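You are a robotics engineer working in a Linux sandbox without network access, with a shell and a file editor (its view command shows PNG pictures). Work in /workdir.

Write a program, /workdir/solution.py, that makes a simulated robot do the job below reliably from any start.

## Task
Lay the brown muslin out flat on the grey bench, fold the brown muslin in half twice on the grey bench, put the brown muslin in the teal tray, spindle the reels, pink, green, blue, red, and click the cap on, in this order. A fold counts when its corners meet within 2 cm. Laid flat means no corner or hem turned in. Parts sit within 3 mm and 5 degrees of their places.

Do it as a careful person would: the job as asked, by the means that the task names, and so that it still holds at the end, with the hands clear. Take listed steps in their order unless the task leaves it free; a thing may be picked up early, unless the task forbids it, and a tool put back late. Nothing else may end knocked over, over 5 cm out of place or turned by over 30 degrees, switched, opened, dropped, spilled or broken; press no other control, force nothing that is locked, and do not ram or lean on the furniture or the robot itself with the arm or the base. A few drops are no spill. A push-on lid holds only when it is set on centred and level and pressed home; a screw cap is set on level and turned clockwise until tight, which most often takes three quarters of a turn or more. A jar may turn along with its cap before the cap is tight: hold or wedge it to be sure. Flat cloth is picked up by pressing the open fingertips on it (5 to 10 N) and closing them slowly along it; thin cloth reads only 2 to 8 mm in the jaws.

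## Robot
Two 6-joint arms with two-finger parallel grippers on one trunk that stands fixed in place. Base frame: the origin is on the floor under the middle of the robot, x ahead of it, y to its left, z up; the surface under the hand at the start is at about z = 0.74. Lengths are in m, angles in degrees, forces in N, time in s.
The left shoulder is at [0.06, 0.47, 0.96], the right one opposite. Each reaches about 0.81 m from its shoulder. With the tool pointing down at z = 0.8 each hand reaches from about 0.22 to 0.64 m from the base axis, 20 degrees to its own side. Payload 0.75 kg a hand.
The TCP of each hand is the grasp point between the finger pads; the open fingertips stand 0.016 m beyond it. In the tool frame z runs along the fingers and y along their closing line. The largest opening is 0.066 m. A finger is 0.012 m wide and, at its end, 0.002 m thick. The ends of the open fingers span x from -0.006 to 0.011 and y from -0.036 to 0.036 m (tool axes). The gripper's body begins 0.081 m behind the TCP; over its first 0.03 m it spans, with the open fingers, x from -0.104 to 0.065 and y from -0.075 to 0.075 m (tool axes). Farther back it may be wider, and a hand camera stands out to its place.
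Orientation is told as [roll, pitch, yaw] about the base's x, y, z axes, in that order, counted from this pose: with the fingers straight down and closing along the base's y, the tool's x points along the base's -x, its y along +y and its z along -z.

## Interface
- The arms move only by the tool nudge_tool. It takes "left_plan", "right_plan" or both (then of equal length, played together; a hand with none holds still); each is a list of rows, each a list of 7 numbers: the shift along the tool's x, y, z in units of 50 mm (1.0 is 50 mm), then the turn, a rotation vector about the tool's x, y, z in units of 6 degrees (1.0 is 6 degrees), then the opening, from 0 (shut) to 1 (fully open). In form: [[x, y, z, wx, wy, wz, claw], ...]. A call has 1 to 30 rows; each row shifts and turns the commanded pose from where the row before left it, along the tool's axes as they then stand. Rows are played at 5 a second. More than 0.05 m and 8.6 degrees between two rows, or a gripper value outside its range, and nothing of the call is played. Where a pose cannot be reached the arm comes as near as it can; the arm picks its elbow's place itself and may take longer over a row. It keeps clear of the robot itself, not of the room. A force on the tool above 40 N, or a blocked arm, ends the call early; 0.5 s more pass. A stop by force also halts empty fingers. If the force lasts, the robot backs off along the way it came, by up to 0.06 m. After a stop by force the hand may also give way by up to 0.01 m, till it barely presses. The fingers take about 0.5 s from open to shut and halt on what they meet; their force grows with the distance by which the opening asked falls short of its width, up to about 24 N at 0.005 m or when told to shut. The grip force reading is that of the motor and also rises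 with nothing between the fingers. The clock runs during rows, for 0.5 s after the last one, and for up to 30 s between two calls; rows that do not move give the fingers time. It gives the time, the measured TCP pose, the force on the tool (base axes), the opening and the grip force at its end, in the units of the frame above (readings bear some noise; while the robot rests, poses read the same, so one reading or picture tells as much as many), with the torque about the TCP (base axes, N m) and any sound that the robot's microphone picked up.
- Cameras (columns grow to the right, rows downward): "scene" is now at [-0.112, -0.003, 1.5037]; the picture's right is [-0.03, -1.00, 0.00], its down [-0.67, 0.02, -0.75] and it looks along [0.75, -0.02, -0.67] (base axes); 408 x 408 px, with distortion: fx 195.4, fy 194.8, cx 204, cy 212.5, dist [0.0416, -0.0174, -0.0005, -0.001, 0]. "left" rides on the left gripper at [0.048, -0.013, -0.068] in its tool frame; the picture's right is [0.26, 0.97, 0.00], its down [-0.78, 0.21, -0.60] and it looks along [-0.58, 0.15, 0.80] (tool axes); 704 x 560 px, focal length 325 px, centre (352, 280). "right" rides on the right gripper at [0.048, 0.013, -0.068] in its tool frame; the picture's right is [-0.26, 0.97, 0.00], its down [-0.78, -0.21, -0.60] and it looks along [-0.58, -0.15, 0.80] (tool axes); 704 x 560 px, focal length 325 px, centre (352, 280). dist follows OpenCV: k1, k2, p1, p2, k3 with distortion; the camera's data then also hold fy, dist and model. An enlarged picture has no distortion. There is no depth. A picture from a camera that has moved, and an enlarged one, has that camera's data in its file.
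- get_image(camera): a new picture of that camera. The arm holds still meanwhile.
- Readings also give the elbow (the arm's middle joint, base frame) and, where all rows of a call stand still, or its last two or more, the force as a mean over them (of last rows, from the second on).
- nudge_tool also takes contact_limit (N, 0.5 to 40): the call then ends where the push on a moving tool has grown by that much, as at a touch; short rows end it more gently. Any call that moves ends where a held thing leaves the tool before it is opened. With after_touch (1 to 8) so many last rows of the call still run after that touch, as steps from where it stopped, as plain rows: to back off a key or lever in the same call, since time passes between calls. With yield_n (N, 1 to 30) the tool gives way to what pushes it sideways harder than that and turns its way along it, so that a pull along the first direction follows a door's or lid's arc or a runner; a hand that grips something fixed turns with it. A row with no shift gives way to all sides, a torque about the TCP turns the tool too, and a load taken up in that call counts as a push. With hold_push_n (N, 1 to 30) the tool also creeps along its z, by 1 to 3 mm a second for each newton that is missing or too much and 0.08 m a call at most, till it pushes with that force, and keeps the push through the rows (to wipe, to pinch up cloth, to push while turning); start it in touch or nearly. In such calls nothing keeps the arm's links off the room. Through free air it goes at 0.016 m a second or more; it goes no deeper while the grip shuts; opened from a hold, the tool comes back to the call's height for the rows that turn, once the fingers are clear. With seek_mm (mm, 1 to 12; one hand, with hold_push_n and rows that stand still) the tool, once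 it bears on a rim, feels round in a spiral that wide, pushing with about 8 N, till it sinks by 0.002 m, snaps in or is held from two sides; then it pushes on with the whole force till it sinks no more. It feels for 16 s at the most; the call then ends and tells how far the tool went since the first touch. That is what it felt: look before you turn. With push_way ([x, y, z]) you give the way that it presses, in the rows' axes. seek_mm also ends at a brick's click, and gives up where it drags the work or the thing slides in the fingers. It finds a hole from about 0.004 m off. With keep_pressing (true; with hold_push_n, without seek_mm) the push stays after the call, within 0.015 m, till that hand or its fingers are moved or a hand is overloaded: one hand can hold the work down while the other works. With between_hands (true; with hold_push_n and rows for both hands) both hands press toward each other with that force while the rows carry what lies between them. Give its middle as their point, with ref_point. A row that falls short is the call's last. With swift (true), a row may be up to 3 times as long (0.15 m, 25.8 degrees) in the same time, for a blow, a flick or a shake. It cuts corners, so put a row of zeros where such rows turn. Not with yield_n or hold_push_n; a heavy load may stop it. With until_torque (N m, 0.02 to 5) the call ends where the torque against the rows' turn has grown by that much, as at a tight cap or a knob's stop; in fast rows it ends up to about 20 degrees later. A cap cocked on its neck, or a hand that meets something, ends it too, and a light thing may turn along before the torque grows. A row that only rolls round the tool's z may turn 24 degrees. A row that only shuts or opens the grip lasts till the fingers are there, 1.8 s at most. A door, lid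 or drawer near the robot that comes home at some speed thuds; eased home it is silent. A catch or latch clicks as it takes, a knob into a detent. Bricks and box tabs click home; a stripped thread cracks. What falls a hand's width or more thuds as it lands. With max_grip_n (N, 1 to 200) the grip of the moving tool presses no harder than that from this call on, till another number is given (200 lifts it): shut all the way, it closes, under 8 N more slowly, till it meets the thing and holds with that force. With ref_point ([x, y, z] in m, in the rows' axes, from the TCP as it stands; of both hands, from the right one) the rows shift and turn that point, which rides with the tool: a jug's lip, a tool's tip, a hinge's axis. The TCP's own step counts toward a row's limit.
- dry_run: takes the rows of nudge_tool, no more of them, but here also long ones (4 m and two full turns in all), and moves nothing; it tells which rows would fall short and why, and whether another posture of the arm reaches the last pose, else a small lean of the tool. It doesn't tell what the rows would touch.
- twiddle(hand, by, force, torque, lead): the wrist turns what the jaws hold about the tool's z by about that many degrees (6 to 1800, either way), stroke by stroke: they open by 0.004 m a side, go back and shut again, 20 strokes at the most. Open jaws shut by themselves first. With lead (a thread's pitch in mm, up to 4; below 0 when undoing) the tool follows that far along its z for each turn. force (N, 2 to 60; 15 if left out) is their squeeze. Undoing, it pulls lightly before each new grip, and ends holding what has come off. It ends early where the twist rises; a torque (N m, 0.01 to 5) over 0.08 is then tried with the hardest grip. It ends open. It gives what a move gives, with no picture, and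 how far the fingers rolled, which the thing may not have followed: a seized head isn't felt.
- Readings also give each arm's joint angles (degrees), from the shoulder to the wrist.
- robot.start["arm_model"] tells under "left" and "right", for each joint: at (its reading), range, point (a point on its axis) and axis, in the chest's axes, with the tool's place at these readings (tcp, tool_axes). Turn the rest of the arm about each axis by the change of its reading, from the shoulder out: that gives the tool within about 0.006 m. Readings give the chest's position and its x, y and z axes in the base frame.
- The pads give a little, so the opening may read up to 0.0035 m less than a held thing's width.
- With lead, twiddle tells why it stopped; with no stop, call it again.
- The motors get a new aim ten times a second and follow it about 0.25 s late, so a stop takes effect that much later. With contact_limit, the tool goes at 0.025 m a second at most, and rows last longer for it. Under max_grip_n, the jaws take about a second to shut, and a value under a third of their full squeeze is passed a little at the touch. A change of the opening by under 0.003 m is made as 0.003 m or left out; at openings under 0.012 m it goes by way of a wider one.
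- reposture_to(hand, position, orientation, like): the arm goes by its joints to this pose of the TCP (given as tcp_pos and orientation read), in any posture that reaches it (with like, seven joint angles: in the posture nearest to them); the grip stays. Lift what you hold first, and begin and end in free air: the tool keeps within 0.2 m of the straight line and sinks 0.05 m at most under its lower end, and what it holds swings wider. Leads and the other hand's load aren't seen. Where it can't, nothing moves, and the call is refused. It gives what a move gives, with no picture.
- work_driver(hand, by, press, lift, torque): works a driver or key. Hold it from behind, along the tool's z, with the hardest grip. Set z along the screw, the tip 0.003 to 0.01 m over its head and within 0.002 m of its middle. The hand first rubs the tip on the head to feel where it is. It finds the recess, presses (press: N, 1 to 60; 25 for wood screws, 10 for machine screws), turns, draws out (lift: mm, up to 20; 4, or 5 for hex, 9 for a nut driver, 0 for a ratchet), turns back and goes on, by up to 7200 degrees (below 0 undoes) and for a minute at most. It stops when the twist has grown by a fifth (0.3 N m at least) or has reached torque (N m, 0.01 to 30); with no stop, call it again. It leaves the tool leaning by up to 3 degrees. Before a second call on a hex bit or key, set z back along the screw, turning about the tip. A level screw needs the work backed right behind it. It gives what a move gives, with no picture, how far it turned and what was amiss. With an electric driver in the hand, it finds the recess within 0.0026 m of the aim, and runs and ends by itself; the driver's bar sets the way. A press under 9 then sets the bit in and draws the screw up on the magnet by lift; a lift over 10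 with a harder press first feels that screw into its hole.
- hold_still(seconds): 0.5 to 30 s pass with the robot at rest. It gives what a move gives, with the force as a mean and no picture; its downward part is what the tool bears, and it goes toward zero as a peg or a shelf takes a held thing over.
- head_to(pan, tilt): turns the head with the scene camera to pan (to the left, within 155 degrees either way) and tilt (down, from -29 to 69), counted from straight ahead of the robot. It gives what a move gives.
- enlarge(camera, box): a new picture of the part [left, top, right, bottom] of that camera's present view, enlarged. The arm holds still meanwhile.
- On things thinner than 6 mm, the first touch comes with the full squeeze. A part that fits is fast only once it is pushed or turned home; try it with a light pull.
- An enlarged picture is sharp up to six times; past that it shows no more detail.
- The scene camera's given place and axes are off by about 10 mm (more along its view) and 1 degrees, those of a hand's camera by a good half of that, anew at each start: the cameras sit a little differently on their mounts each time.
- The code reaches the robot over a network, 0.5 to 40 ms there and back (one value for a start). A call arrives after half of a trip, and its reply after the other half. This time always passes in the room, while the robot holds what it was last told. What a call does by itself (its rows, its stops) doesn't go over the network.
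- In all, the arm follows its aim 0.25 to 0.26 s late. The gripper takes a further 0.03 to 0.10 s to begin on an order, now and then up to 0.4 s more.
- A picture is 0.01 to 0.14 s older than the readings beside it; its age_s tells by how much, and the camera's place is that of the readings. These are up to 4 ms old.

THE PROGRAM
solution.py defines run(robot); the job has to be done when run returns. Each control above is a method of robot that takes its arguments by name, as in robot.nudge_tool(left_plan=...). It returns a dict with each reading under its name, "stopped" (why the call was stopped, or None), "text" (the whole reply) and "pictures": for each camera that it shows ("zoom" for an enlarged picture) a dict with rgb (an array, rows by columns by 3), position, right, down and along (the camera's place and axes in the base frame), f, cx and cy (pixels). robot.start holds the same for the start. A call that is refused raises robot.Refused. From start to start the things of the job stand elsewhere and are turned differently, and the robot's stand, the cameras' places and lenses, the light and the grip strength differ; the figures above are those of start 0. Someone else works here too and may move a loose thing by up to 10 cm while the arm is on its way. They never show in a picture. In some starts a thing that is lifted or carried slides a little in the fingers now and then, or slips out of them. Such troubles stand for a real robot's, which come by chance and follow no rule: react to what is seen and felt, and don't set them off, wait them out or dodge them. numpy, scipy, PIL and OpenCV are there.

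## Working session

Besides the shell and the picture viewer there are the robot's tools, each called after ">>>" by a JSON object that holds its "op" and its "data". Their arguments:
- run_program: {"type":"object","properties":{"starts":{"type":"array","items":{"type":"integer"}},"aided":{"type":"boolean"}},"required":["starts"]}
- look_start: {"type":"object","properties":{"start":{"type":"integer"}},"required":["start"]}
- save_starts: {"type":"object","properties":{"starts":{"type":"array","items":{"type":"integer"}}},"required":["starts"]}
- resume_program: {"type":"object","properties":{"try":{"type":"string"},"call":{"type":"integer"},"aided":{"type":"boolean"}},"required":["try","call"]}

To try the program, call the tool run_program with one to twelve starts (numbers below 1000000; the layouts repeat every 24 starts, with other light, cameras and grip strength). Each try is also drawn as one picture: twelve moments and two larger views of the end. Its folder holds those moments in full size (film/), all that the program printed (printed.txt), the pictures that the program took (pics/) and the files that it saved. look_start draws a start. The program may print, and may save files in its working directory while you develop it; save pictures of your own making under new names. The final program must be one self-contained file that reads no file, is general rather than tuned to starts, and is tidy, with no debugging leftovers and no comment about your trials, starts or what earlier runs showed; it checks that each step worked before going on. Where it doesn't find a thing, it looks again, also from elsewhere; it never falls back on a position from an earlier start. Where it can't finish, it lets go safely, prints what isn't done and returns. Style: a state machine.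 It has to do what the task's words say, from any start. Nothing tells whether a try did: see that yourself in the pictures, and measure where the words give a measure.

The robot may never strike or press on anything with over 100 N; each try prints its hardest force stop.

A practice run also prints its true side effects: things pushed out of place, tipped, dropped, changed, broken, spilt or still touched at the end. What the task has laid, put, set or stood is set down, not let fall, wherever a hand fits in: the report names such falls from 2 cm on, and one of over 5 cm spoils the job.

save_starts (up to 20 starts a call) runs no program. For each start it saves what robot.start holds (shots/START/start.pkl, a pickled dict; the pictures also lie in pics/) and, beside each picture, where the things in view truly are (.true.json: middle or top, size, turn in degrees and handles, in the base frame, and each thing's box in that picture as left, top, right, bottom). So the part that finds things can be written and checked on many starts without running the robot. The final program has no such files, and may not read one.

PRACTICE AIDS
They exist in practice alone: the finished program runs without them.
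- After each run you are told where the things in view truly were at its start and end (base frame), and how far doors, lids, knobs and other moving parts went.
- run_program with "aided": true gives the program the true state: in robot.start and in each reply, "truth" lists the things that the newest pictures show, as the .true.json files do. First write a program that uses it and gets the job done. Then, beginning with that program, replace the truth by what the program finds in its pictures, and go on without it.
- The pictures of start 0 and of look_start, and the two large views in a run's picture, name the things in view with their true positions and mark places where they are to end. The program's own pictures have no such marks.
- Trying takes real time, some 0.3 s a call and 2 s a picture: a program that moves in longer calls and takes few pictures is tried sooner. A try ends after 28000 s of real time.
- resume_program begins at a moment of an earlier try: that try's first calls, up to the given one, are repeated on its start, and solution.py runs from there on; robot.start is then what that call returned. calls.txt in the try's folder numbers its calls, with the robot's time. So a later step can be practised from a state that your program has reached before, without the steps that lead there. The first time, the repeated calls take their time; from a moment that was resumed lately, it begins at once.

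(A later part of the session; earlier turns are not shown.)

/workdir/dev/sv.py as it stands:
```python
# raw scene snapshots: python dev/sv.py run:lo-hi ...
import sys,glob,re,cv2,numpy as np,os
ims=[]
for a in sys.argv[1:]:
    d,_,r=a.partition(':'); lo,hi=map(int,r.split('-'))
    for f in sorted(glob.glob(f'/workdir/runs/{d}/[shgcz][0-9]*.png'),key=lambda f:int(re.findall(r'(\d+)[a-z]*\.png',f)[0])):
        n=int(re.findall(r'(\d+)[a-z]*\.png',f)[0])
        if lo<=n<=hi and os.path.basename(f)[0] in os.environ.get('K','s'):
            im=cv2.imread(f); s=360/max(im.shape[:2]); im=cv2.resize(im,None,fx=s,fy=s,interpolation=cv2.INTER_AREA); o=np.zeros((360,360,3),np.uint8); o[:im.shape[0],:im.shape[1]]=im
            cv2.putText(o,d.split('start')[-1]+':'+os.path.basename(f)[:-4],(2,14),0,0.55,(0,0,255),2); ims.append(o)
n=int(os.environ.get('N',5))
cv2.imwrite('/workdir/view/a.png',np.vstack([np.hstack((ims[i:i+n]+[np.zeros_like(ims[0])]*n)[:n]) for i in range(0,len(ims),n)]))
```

View /workdir/view/a.png

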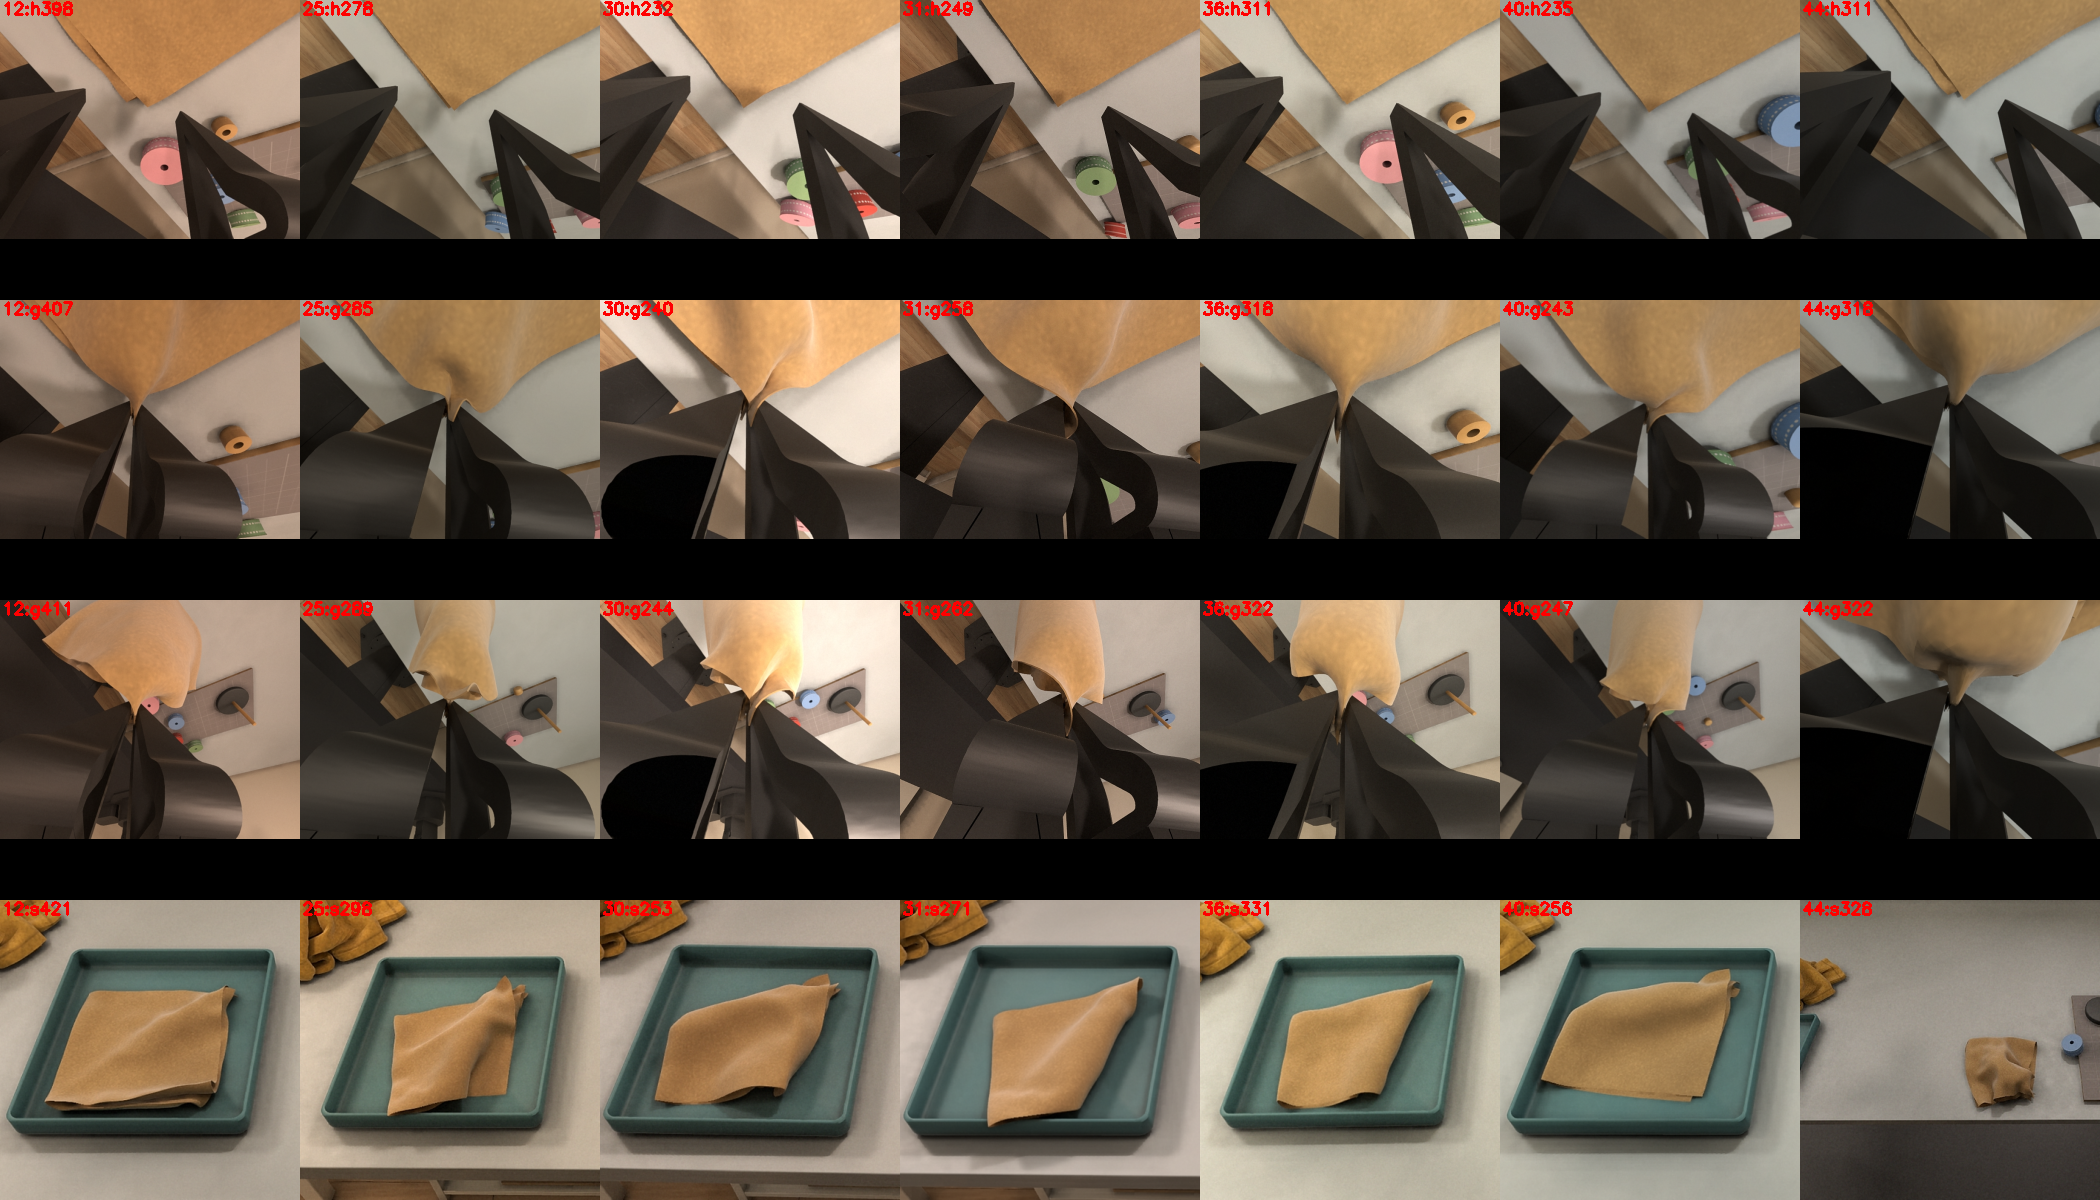

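```bash
cd /workdir; export OMP_NUM_THREADS=1; grep -A16 "did not catch all" runs/175_start34/log.txt | cut -c1-150; grep -A22 "did not catch all" runs/175_start42/log.txt | cut -c1-150|grep -v true; for s in 37 38 42; do grep -B3 "in the way" runs/175_start$s/log.txt | cut -c1-200; done; grep -n "square_middle" -A3 /tmp/src_172/g_muslin.py | head -20; K=sg N=6 python dev/sv.py 175_start34:190-220 175_start42:243-272 175_start43:333-348 175_start44:282-297
```

```text
TROUBLE fold_twice the fingers did not catch all layers
   TRAVEL {'right': ([0.36, -0.42, 1.02], 0, 0, 'at', [0.35, 0.053, 0.787], 0, [67.6, 58.2, 0.0, 50.9, -23.7, 66.7, 73.4])} time_s: 329.9
left_tcp_pos: [0.5131, 0.0528, 0.7632]
left_or
== checkpoint 225 spread 341.1
s226 share 0.47 (0.347,-0.104 a94 c0.9 b0.0) (0.520,-0.110 a90 c0.0 b1.6) (0.534,0.213 a89 c0.6 b3.1) (0.358,0.225 a92 c0.7 b0.0)
     true [[0.36, 0.227, 0.741], [0.349, -0.102, 0.741], [0.346, -0.104, 0.742], [0.359, 0.225, 0.743]] open 0.47 top 0.764
  pressed edge [0.419, 0.195] yaw -92 [234 t351.0] left tip[0.4186, 0.196, 0.7448] lean0 F[2.3, -2.5, 8.9] w0.0279
  shut [236 t354.7] left tip[0.4188, 0.1968, 0.7603] lean0 F[-0.8, -0.9, -3.0] w0.0
  pressed edge [0.419, 0.197] yaw -92 [243 t360.3] left tip[0.4187, 0.1969, 0.7445] lean0 F[1.0, -1.7, 7.4] w0.0228
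   STOP 244 stopped in row 2 (left hand): the held thing left the tool; the commanded pose is now the measured one
  shut [246 t371.8] left tip[0.4213, 0.1956, 0.7549] lean1 F[0.7, -0.6, -2.7] w0.0
  pressed edge [0.419, 0.197] yaw -92 [253 t377.5] left tip[0.4176, 0.1957, 0.7445] lean0 F[0.5, -0.6, 9.3] w0.019
  shut [255 t380.7] left tip[0.4186, 0.1948, 0.7616] lean0 F[0.8, -0.1, -3.2] w0.0
TROUBLE spread the fingers did not catch the top layer
== checkpoint 260 spread 392.2
s261 share 0.47 (0.347,-0.104 a94 c0.9 b0.0) (0.520,-0.110 a90 c0.0 b1.6) (0.528,0.217 a91 c0.8 b0.0) (0.356,0.226 a91 c0.6 b2.2)
TROUBLE fold_twice the fingers did not catch all layers
== checkpoint 278 spread 439.0
s279 share 0.46 (0.329,-0.045 a94 c1.2 b2.8) (0.504,-0.050 a90 c1.3 b3.3) (0.499,0.275 a87 c0.6 b2.1) (0.319,0.267 a93 c0.7 b2.6)
  pressed edge [0.381, 0.244] yaw -88 [286 t448.6] left tip[0.3808, 0.2454, 0.744] lean0 F[2.6, -1.7, 6.3] w0.028
  shut [288 t456.5] left tip[0.3808, 0.2456, 0.761] lean0 F[0.1, -0.6, -2.2] w0.0
  pressed edge [0.381, 0.246] yaw -88 [296 t462.8] left tip[0.3809, 0.2453, 0.7439] lean0 F[1.8, -1.6, 8.2] w0.0234
  shut [298 t465.8] left tip[0.3805, 0.2446, 0.7608] lean0 F[0.7, 0.4, -2.4] w0.0
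  pressed edge [0.381, 0.247] yaw -88 [305 t471.2] left tip[0.38, 0.2479, 0.7439] lean0 F[2.1, -1.5, 7.8] w0.0188
   STOP 306 stopped in row 4 (left hand): the held thing left the tool; the commanded pose is now the measured one
  shut [308 t489.5] left tip[0.3843, 0.2459, 0.7568] lean1 F[0.8, -0.3, -2.3] w0.0
TROUBLE spread the fingers did not catch the top layer
== checkpoint 313 spread 500.7
s314 share 0.46 (0.329,-0.045 a94 c1.1 b2.9) (0.504,-0.050 a90 c0.9 b4.1) (0.490,0.284 a86 c0.7 b3.0) (0.310,0.265 a93 c0.7 b2.5)
  pressed edge [0.371, 0.246] yaw -86 [319 t508.6] left tip[0.3711, 0.246, 0.7441] lean0 F[0.4, -0.5, 6.1] w0.028
  shut [321 t511.8] left tip[0.3709, 0.2439, 0.7596] lean0 F[1.2, -1.1, -2.2] w0.002
  pressed edge [0.388, -0.023] yaw 94 [328 t516.8] right tip[0.3897, -0.0216, 0.7447] lean0 F[-1.0, -2.3, 9.5] w0.0278
   STOP 329 stopped in row 5 (right hand): the held thing left the tool; the commanded pose is now the measured one
  shut [331 t542.1] right tip[0.3879, -0.023, 0.7524] lean0 F[2.3, 3.7, -2.2] w0.0
  pressed edge [0.388, -0.023] yaw 94 [340 t548.8] right tip[0.3887, -0.0229, 0.7444] lean1 F[2.9, 2.4, 8.0] w0.0228
  shut [342 t552.2] right tip[0.3875, -0.0211, 0.7641] lean0 F[0.5, 0.3, -3.1] w0.0
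  pressed edge [0.388, -0.023] yaw 94 [352 t559.3] right tip[0.3885, -0.0208, 0.7445] lean0 F[0.9, 1.4, 10.2] w0.0188
== checkpoint 117 triangle 192.2
s118 share 0.43 (0.516,-0.061 a131 c0.7 b3.0) (0.680,-0.047 a121 c4.6 b1.6) (0.643,0.308 a47 c5.7 b21.5) (0.453,0.088 a164 c2.4 b0.0)
     true [[0.436, 0.09, 0.755], [0.575, -0.096, 0.769], [0.422, 0.045, 0.743], [0.623, 0.296, 0.741]] open 0.36 top 0.834
TROUBLE spread the other hand is in the way
== checkpoint 223 triangle 369.4
s224 share 0.5 (0.502,-0.067 a158 c1.6 b0.0) (0.615,-0.053 a352 c7.2 b0.0) (0.662,0.327 a26 c6.6 b54.2) (0.462,0.114 a160 c5.2 b0.0)
     true [[0.401, 0.032, 0.749], [0.612, 0.277, 0.744], [0.429, 0.092, 0.741], [0.636, -0.096, 0.756]] open 0.39 top 0.825
TROUBLE spread the other hand is in the way
== checkpoint 99 triangle 154.4
s100 share 0.4 (0.378,0.113 a104 c5.4 b5.1) (0.612,-0.041 a57 c8.1 b8.1) (0.646,0.026 a81 c3.2 b0.0) (0.629,0.327 a54 c2.6 b8.1)
     true [[0.38, 0.095, 0.745], [0.519, -0.015, 0.811], [0.379, 0.114, 0.742], [0.614, 0.318, 0.741]] open 0.36 top 0.831
TROUBLE spread the other hand is in the way
60:        self.square_middle = min(right + 0.088, 0.03)                       # y of the hands that lay the second fold down
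61-        self.near = np.array([front + 0.2, right + 0.15])
62-        self.chance = np.random.default_rng(0)
63-        self.moves = []         # what has been tried since the cloth was last opened up or lay flat
--
585:        self.drape_square(((0.0, 0.11), (0.0, 0.2)), np.array([self.front, self.square_middle]), SQUARE_DRAPE)
586-
587-    def close_grip(self, hand, target, inset, axes, opening):
588-        """A grip with both hands close together and turned alike."""
```

View /workdir/view/a.png

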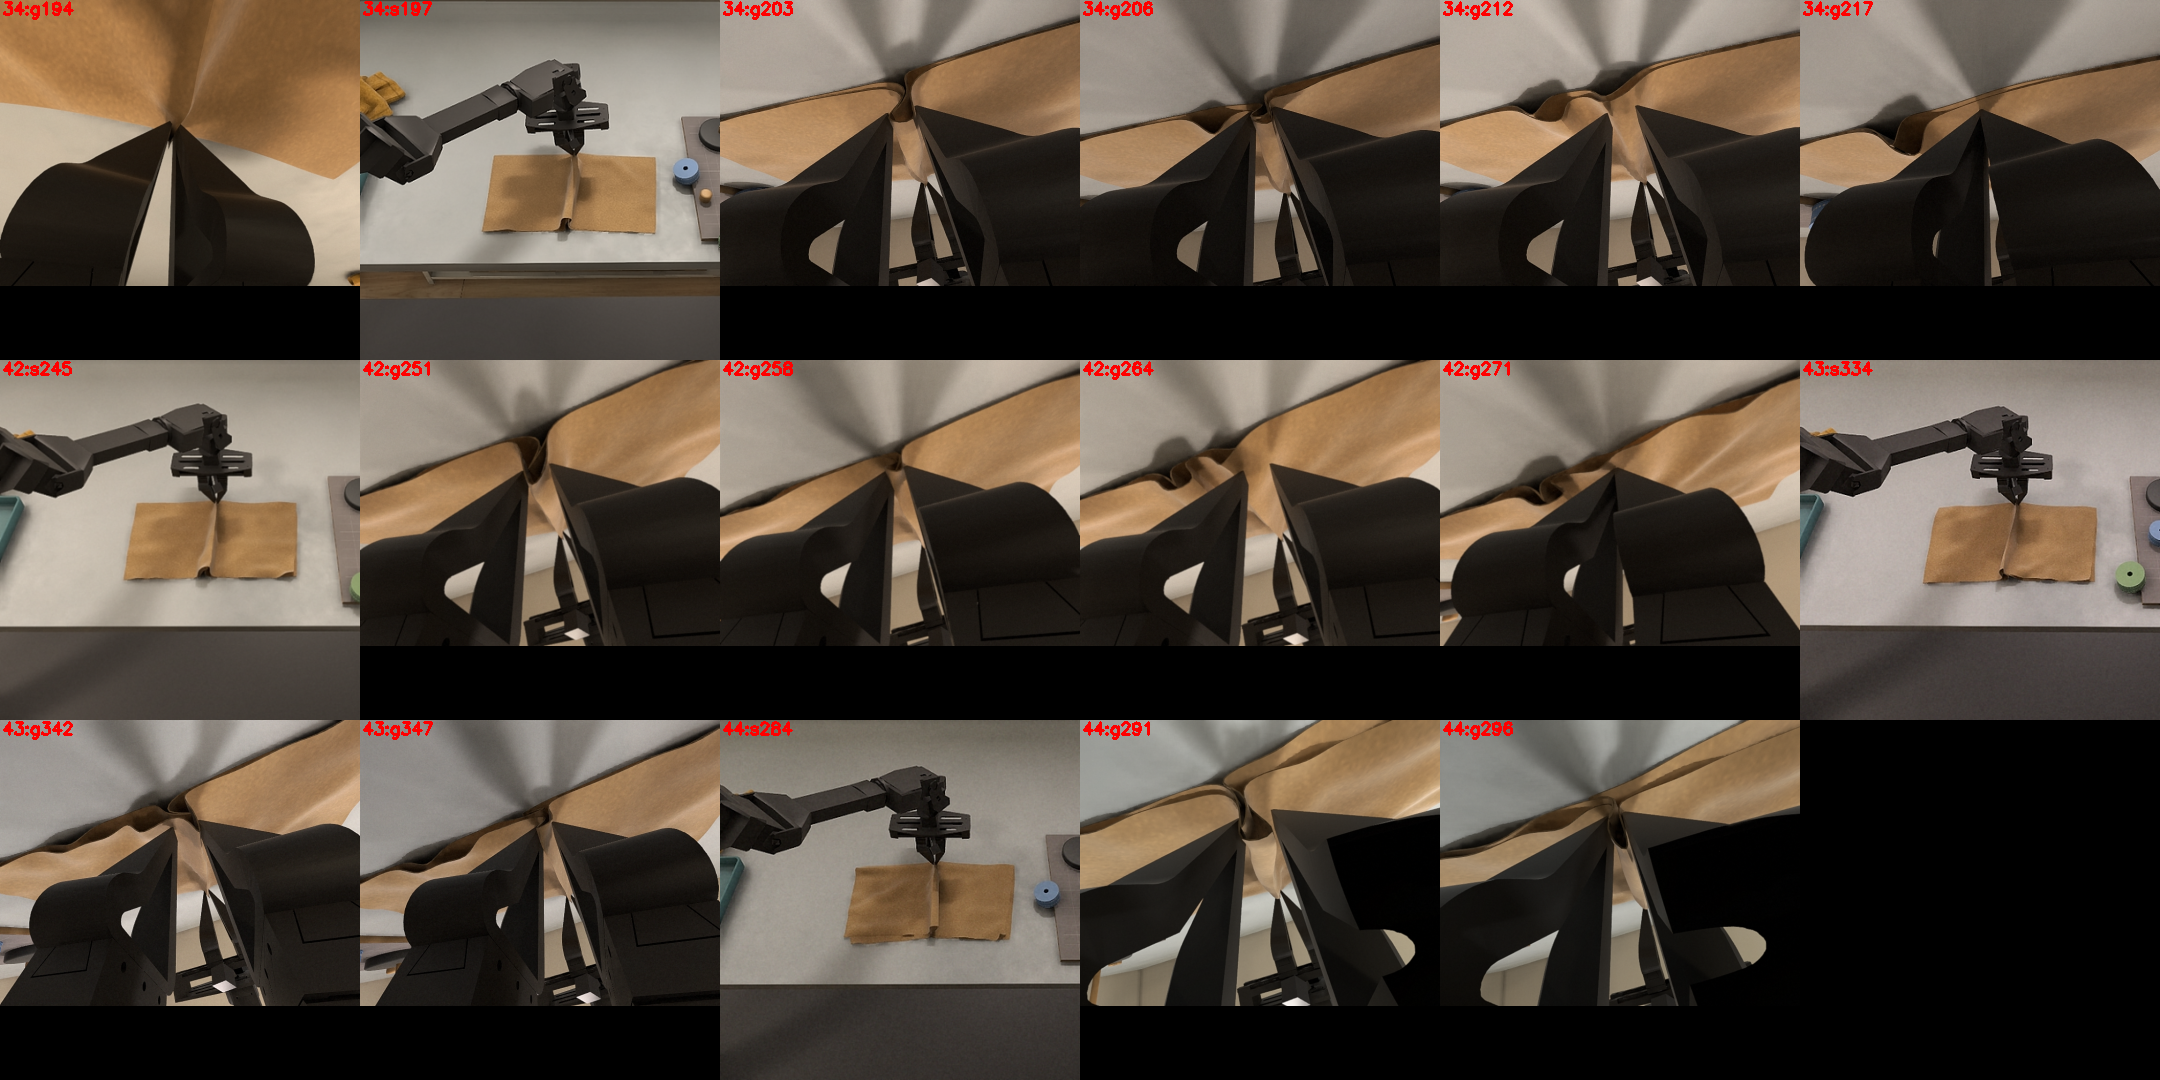

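```bash
cd /workdir; wc -l src/*.py; cat src/y_job.py src/z_run.py; cat dev/t65.py dev/t66.py dev/run0.py
```

```text
   328 src/a_geometry.py
   143 src/b_rig.py
   348 src/c_vision.py
   250 src/d_calibration.py
    73 src/e_handling.py
   136 src/f_parts.py
   681 src/g_muslin.py
   437 src/h_spindle.py
   203 src/y_job.py
     6 src/z_run.py
  2605 total


# ---------------------------------------------------------------- the job

class Job:
    """The state machine. Each state does or checks one step, and names the state that follows."""

    # State: how often it may be entered, the state that follows trouble in it, and the first step that is not done in it.
    STATES = {"survey": (3, "survey", 0), "move_tray_aside": (50, "move_tray_aside", 0), "spread": (30, "spread", 0),
              "fold_once": (12, "spread", 1), "fold_twice": (12, "spread", 1), "neaten": (12, "move_tray_aside", 1),
              "fetch_tray": (30, "fetch_tray", 2), "stow": (12, "check_tray", 2), "check_tray": (16, "check_tray", 2),
              "move_tray_back": (6, "move_tray_back", 3),
              "find_spindle": (4, "find_spindle", 4), "thread_reel": (24, "check_reel", 4), "check_reel": (30, "check_reel", 4),
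              "put_cap_on": (14, "check_cap", 5), "check_cap": (18, "check_cap", 5)}
    STEPS = ("laying the muslin flat", "folding it twice", "putting it in the tray", "putting the tray back",
             "spindling the reels", "clicking the cap on")

    def __init__(self, robot):
        self.rig = Rig(robot)
        self.state, self.visits = "survey", dict.fromkeys(self.STATES, 0)
        self.muslin = self.spindle = self.tray = self.tray_home = None
        self.trouble, self.taken_off, self.stow_tries = None, False, 0

    def step(self):
        state = self.state
        most, fallback, _ = self.STATES[state]
        self.visits[state] += 1
        if self.visits[state] > most:
            self.give_up()
            return
        try:
            self.state = getattr(self, state)()
        except Trouble as trouble:
            log('TROUBLE', state, trouble)  #D
            self.state, self.trouble = fallback, trouble
            self.let_go()

    def let_go(self):
        """Set down what the hands hold and take them away, as far as that can be done."""
        phase = self.STATES[self.state][2]
        actions = [] if self.muslin is None else [self.muslin.put_down] if phase < 4 else [self.spindle.put_away]
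        for action in actions + [lambda: withdraw(self.rig)]:
            with contextlib.suppress(Trouble):
                action()

    def give_up(self):
        self.let_go()
        print(f"Gave up in '{self.state}' ({self.trouble}). Not done:", "; ".join(self.STEPS[self.STATES[self.state][2]:]))
        self.state = "done"

    # -- getting ready

    def survey(self):
        rig = self.rig
        rig.call("head_to", pan=0, tilt=48)
        rig.move(PARKED, opening={h: FULL_OPENING for h in HANDS})
        rig.scene = View(rig.call("get_image", camera="scene")["pictures"]["scene"])
        survey = Survey(rig)
        survey.take_pictures()
        agreement = survey.solve()
        if min(agreement.values()) < 0.55:
            for errors in (rig.scene_error, *(arm.errors for arm in rig.arms.values())):
                errors[:] = 0.0
            raise Trouble("the cameras do not agree")
        log(agreement, survey.board, survey.tray, survey.bench)  #D
        rig.scene = rig.scene.moved(rig.scene.place + rig.scene_error[:3], turn(rig.scene_error[3:]) @ rig.scene.axes)
        rig.board = self.board = survey.board  #D
        front, right = survey.bench[0], survey.board[1] + 0.17
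        self.spindle = Spindle(rig, survey.board, front, guess_spindle(survey.shots[1]["view"], survey.board),
                               {name: hole - UP * REEL_HEIGHT / 2 for name, hole in survey.holes.items()})
        self.muslin = Muslin(rig, front, right, self.spindle.posts())
        return "move_tray_aside"

    def tray_is_at(self, place):
        zone = at_height([[0.2, -0.1], [0.2, 0.75], [0.75, 0.2]], BENCH_Z)
        self.tray = find_tray(self.rig.scene_view(zone))
        log('  tray', f3(self.tray), 'true', f3(gauge(self, TRUTH['teal tray']['centre'])) if TRUTH else '')  #D
        return norm((self.tray - place)[:2]) < 0.012 and abs(self.tray[2] - place[2]) < 6

    def move_tray_aside(self):
        """The tray stands where the muslin is to lie, so it is slid out of the way for a while."""
        aside = np.array([self.muslin.front + 0.135, self.muslin.right + 0.67, 0.0])
        if self.tray_is_at(aside):
            return "spread"
        tray, rest, sheet = self.tray, aside[1] - self.tray[1], self.muslin.see()
        if np.abs((sheet.edge - tray[:2]) @ turn(UP * np.radians(tray[2]))[:2, :2]).max(1).min() < TRAY_SIZE / 2 + 0.006 \
                and not self.taken_off:
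            self.muslin.take_off(sheet, tray)
            self.taken_off = True
            return "move_tray_aside"
        self.taken_off = False
        slide_tray(self.rig, tray, [np.array([aside[0], tray[1] + share * rest, turned * tray[2]])
                                    for share, turned in ((0.12, 0.5), (0.33, 0.0), (1.0, 0.0))])
        self.tray_home = tray if self.tray_home is None else self.tray_home
        return "move_tray_aside"

    # -- the muslin

    def spread(self):
        sheet = self.muslin.see()
        if self.muslin.lies_ready(sheet):
            self.muslin.moves.clear()
            return "fold_once"
        self.trouble = "the muslin does not lie flat"
        self.muslin.open_further(sheet)
        return "move_tray_aside"

    def fold_once(self):
        sheet = self.muslin.see()
        if not self.muslin.lies_ready(sheet):
            raise Trouble("the muslin no longer lies flat")
        self.muslin.fold_once(sheet)
        return "fold_twice"

    def fold_twice(self):
        sheet = self.muslin.see()
        if not self.muslin.is_folded(sheet, 1):
            raise Trouble("the corners of the first fold do not meet")
        self.muslin.fold_twice(sheet)
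        self.stow_tries = 0
        return "neaten"

    def neaten(self):
        sheet = self.muslin.see()
        if self.muslin.is_fanned(sheet):
            self.muslin.neaten(sheet)
        return "fetch_tray"

    def fetch_tray(self):
        sheet = self.muslin.see()
        if not self.muslin.is_folded(sheet, 2) or self.stow_tries == 3:
            self.trouble = "the muslin does not lie folded twice, ready for the tray"
            return "move_tray_aside"
        beside = np.array([TRAY_WITHIN_REACH[0], max(TRAY_WITHIN_REACH[1], sheet.edge[:, 1].max() + TRAY_SIZE / 2 + 0.015), 0.0])
        if self.tray_is_at(beside):
            return "stow"
        slide_tray(self.rig, self.tray, [beside])
        return "fetch_tray"

    def stow(self):
        self.stow_tries += 1
        self.muslin.lay_in_tray(self.muslin.see(), self.tray)
        return "check_tray"

    def check_tray(self):
        self.tray_is_at(self.tray)
        try:
            sheet = self.muslin.see_in_tray(self.tray)
        except Trouble:
            return "fetch_tray"
        if self.muslin.is_folded(sheet, 2, slack=0.008):
            return "move_tray_back"
        self.trouble = "the muslin does not lie folded in the tray"
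        return "move_tray_aside"

    def move_tray_back(self):
        if self.tray_is_at(self.tray_home):
            log('home', f3(tcorners(self.rig)) if TRUTH else '')  #D
            return "find_spindle"
        slide_tray(self.rig, self.tray, [self.tray_home])
        return "move_tray_back"

    # -- the reels and the cap

    def next_reel(self):
        return list(REEL_RADIUS)[len(self.spindle.threaded)]

    def find_spindle(self):
        self.spindle.see_tip()
        return "thread_reel"

    def thread_reel(self):
        if not self.spindle.pick_up(self.next_reel()):
            self.spindle.set_down()
            return "thread_reel"
        self.spindle.thread()
        return "check_reel"

    def check_reel(self):
        name = self.next_reel()
        if self.spindle.top_reel(self.spindle.see_tip(), len(self.spindle.threaded) + 1) is not None:
            self.spindle.threaded.append(name)
            self.spindle.places.pop(name, None)
        return "put_cap_on" if len(self.spindle.threaded) == len(REEL_RADIUS) else "thread_reel"

    def put_cap_on(self):
        self.spindle.see_tip(CAP_TURN)
        if not self.spindle.pick_up("cap"):
            self.spindle.set_down()
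            return "put_cap_on"
        self.spindle.click_on()
        return "check_cap"

    def check_cap(self):
        gap = self.spindle.cap_gap()
        if gap is None:
            return "put_cap_on"
        if gap > 0.003:
            self.trouble = "the cap is not home"
            self.spindle.press_cap(gap)
            return "check_cap"
        park(self.rig)
        return "done"


def run(robot):
    job = Job(robot)
    while job.state != "done":
        job.step()
def STOP(job,t): return job.state in('move_tray_back','move_tray_aside','fold_once','spread') or t>150
def STOP(job,t): return t>670 or job.state=='move_tray_back' or (t>540 and job.state in ('spread','move_tray_aside','fold_once'))
def run(robot):
    job=Job.__new__(Job)
    if not restore(job,robot): job.__init__(robot)
    t0=job.rig.reading['time_s']
    while job.state!='done' and not STOP(job,job.rig.reading['time_s']-t0):
        try: job.step()
        except Exception: log(traceback.format_exc()); return
        checkpoint(job,job.state)
```

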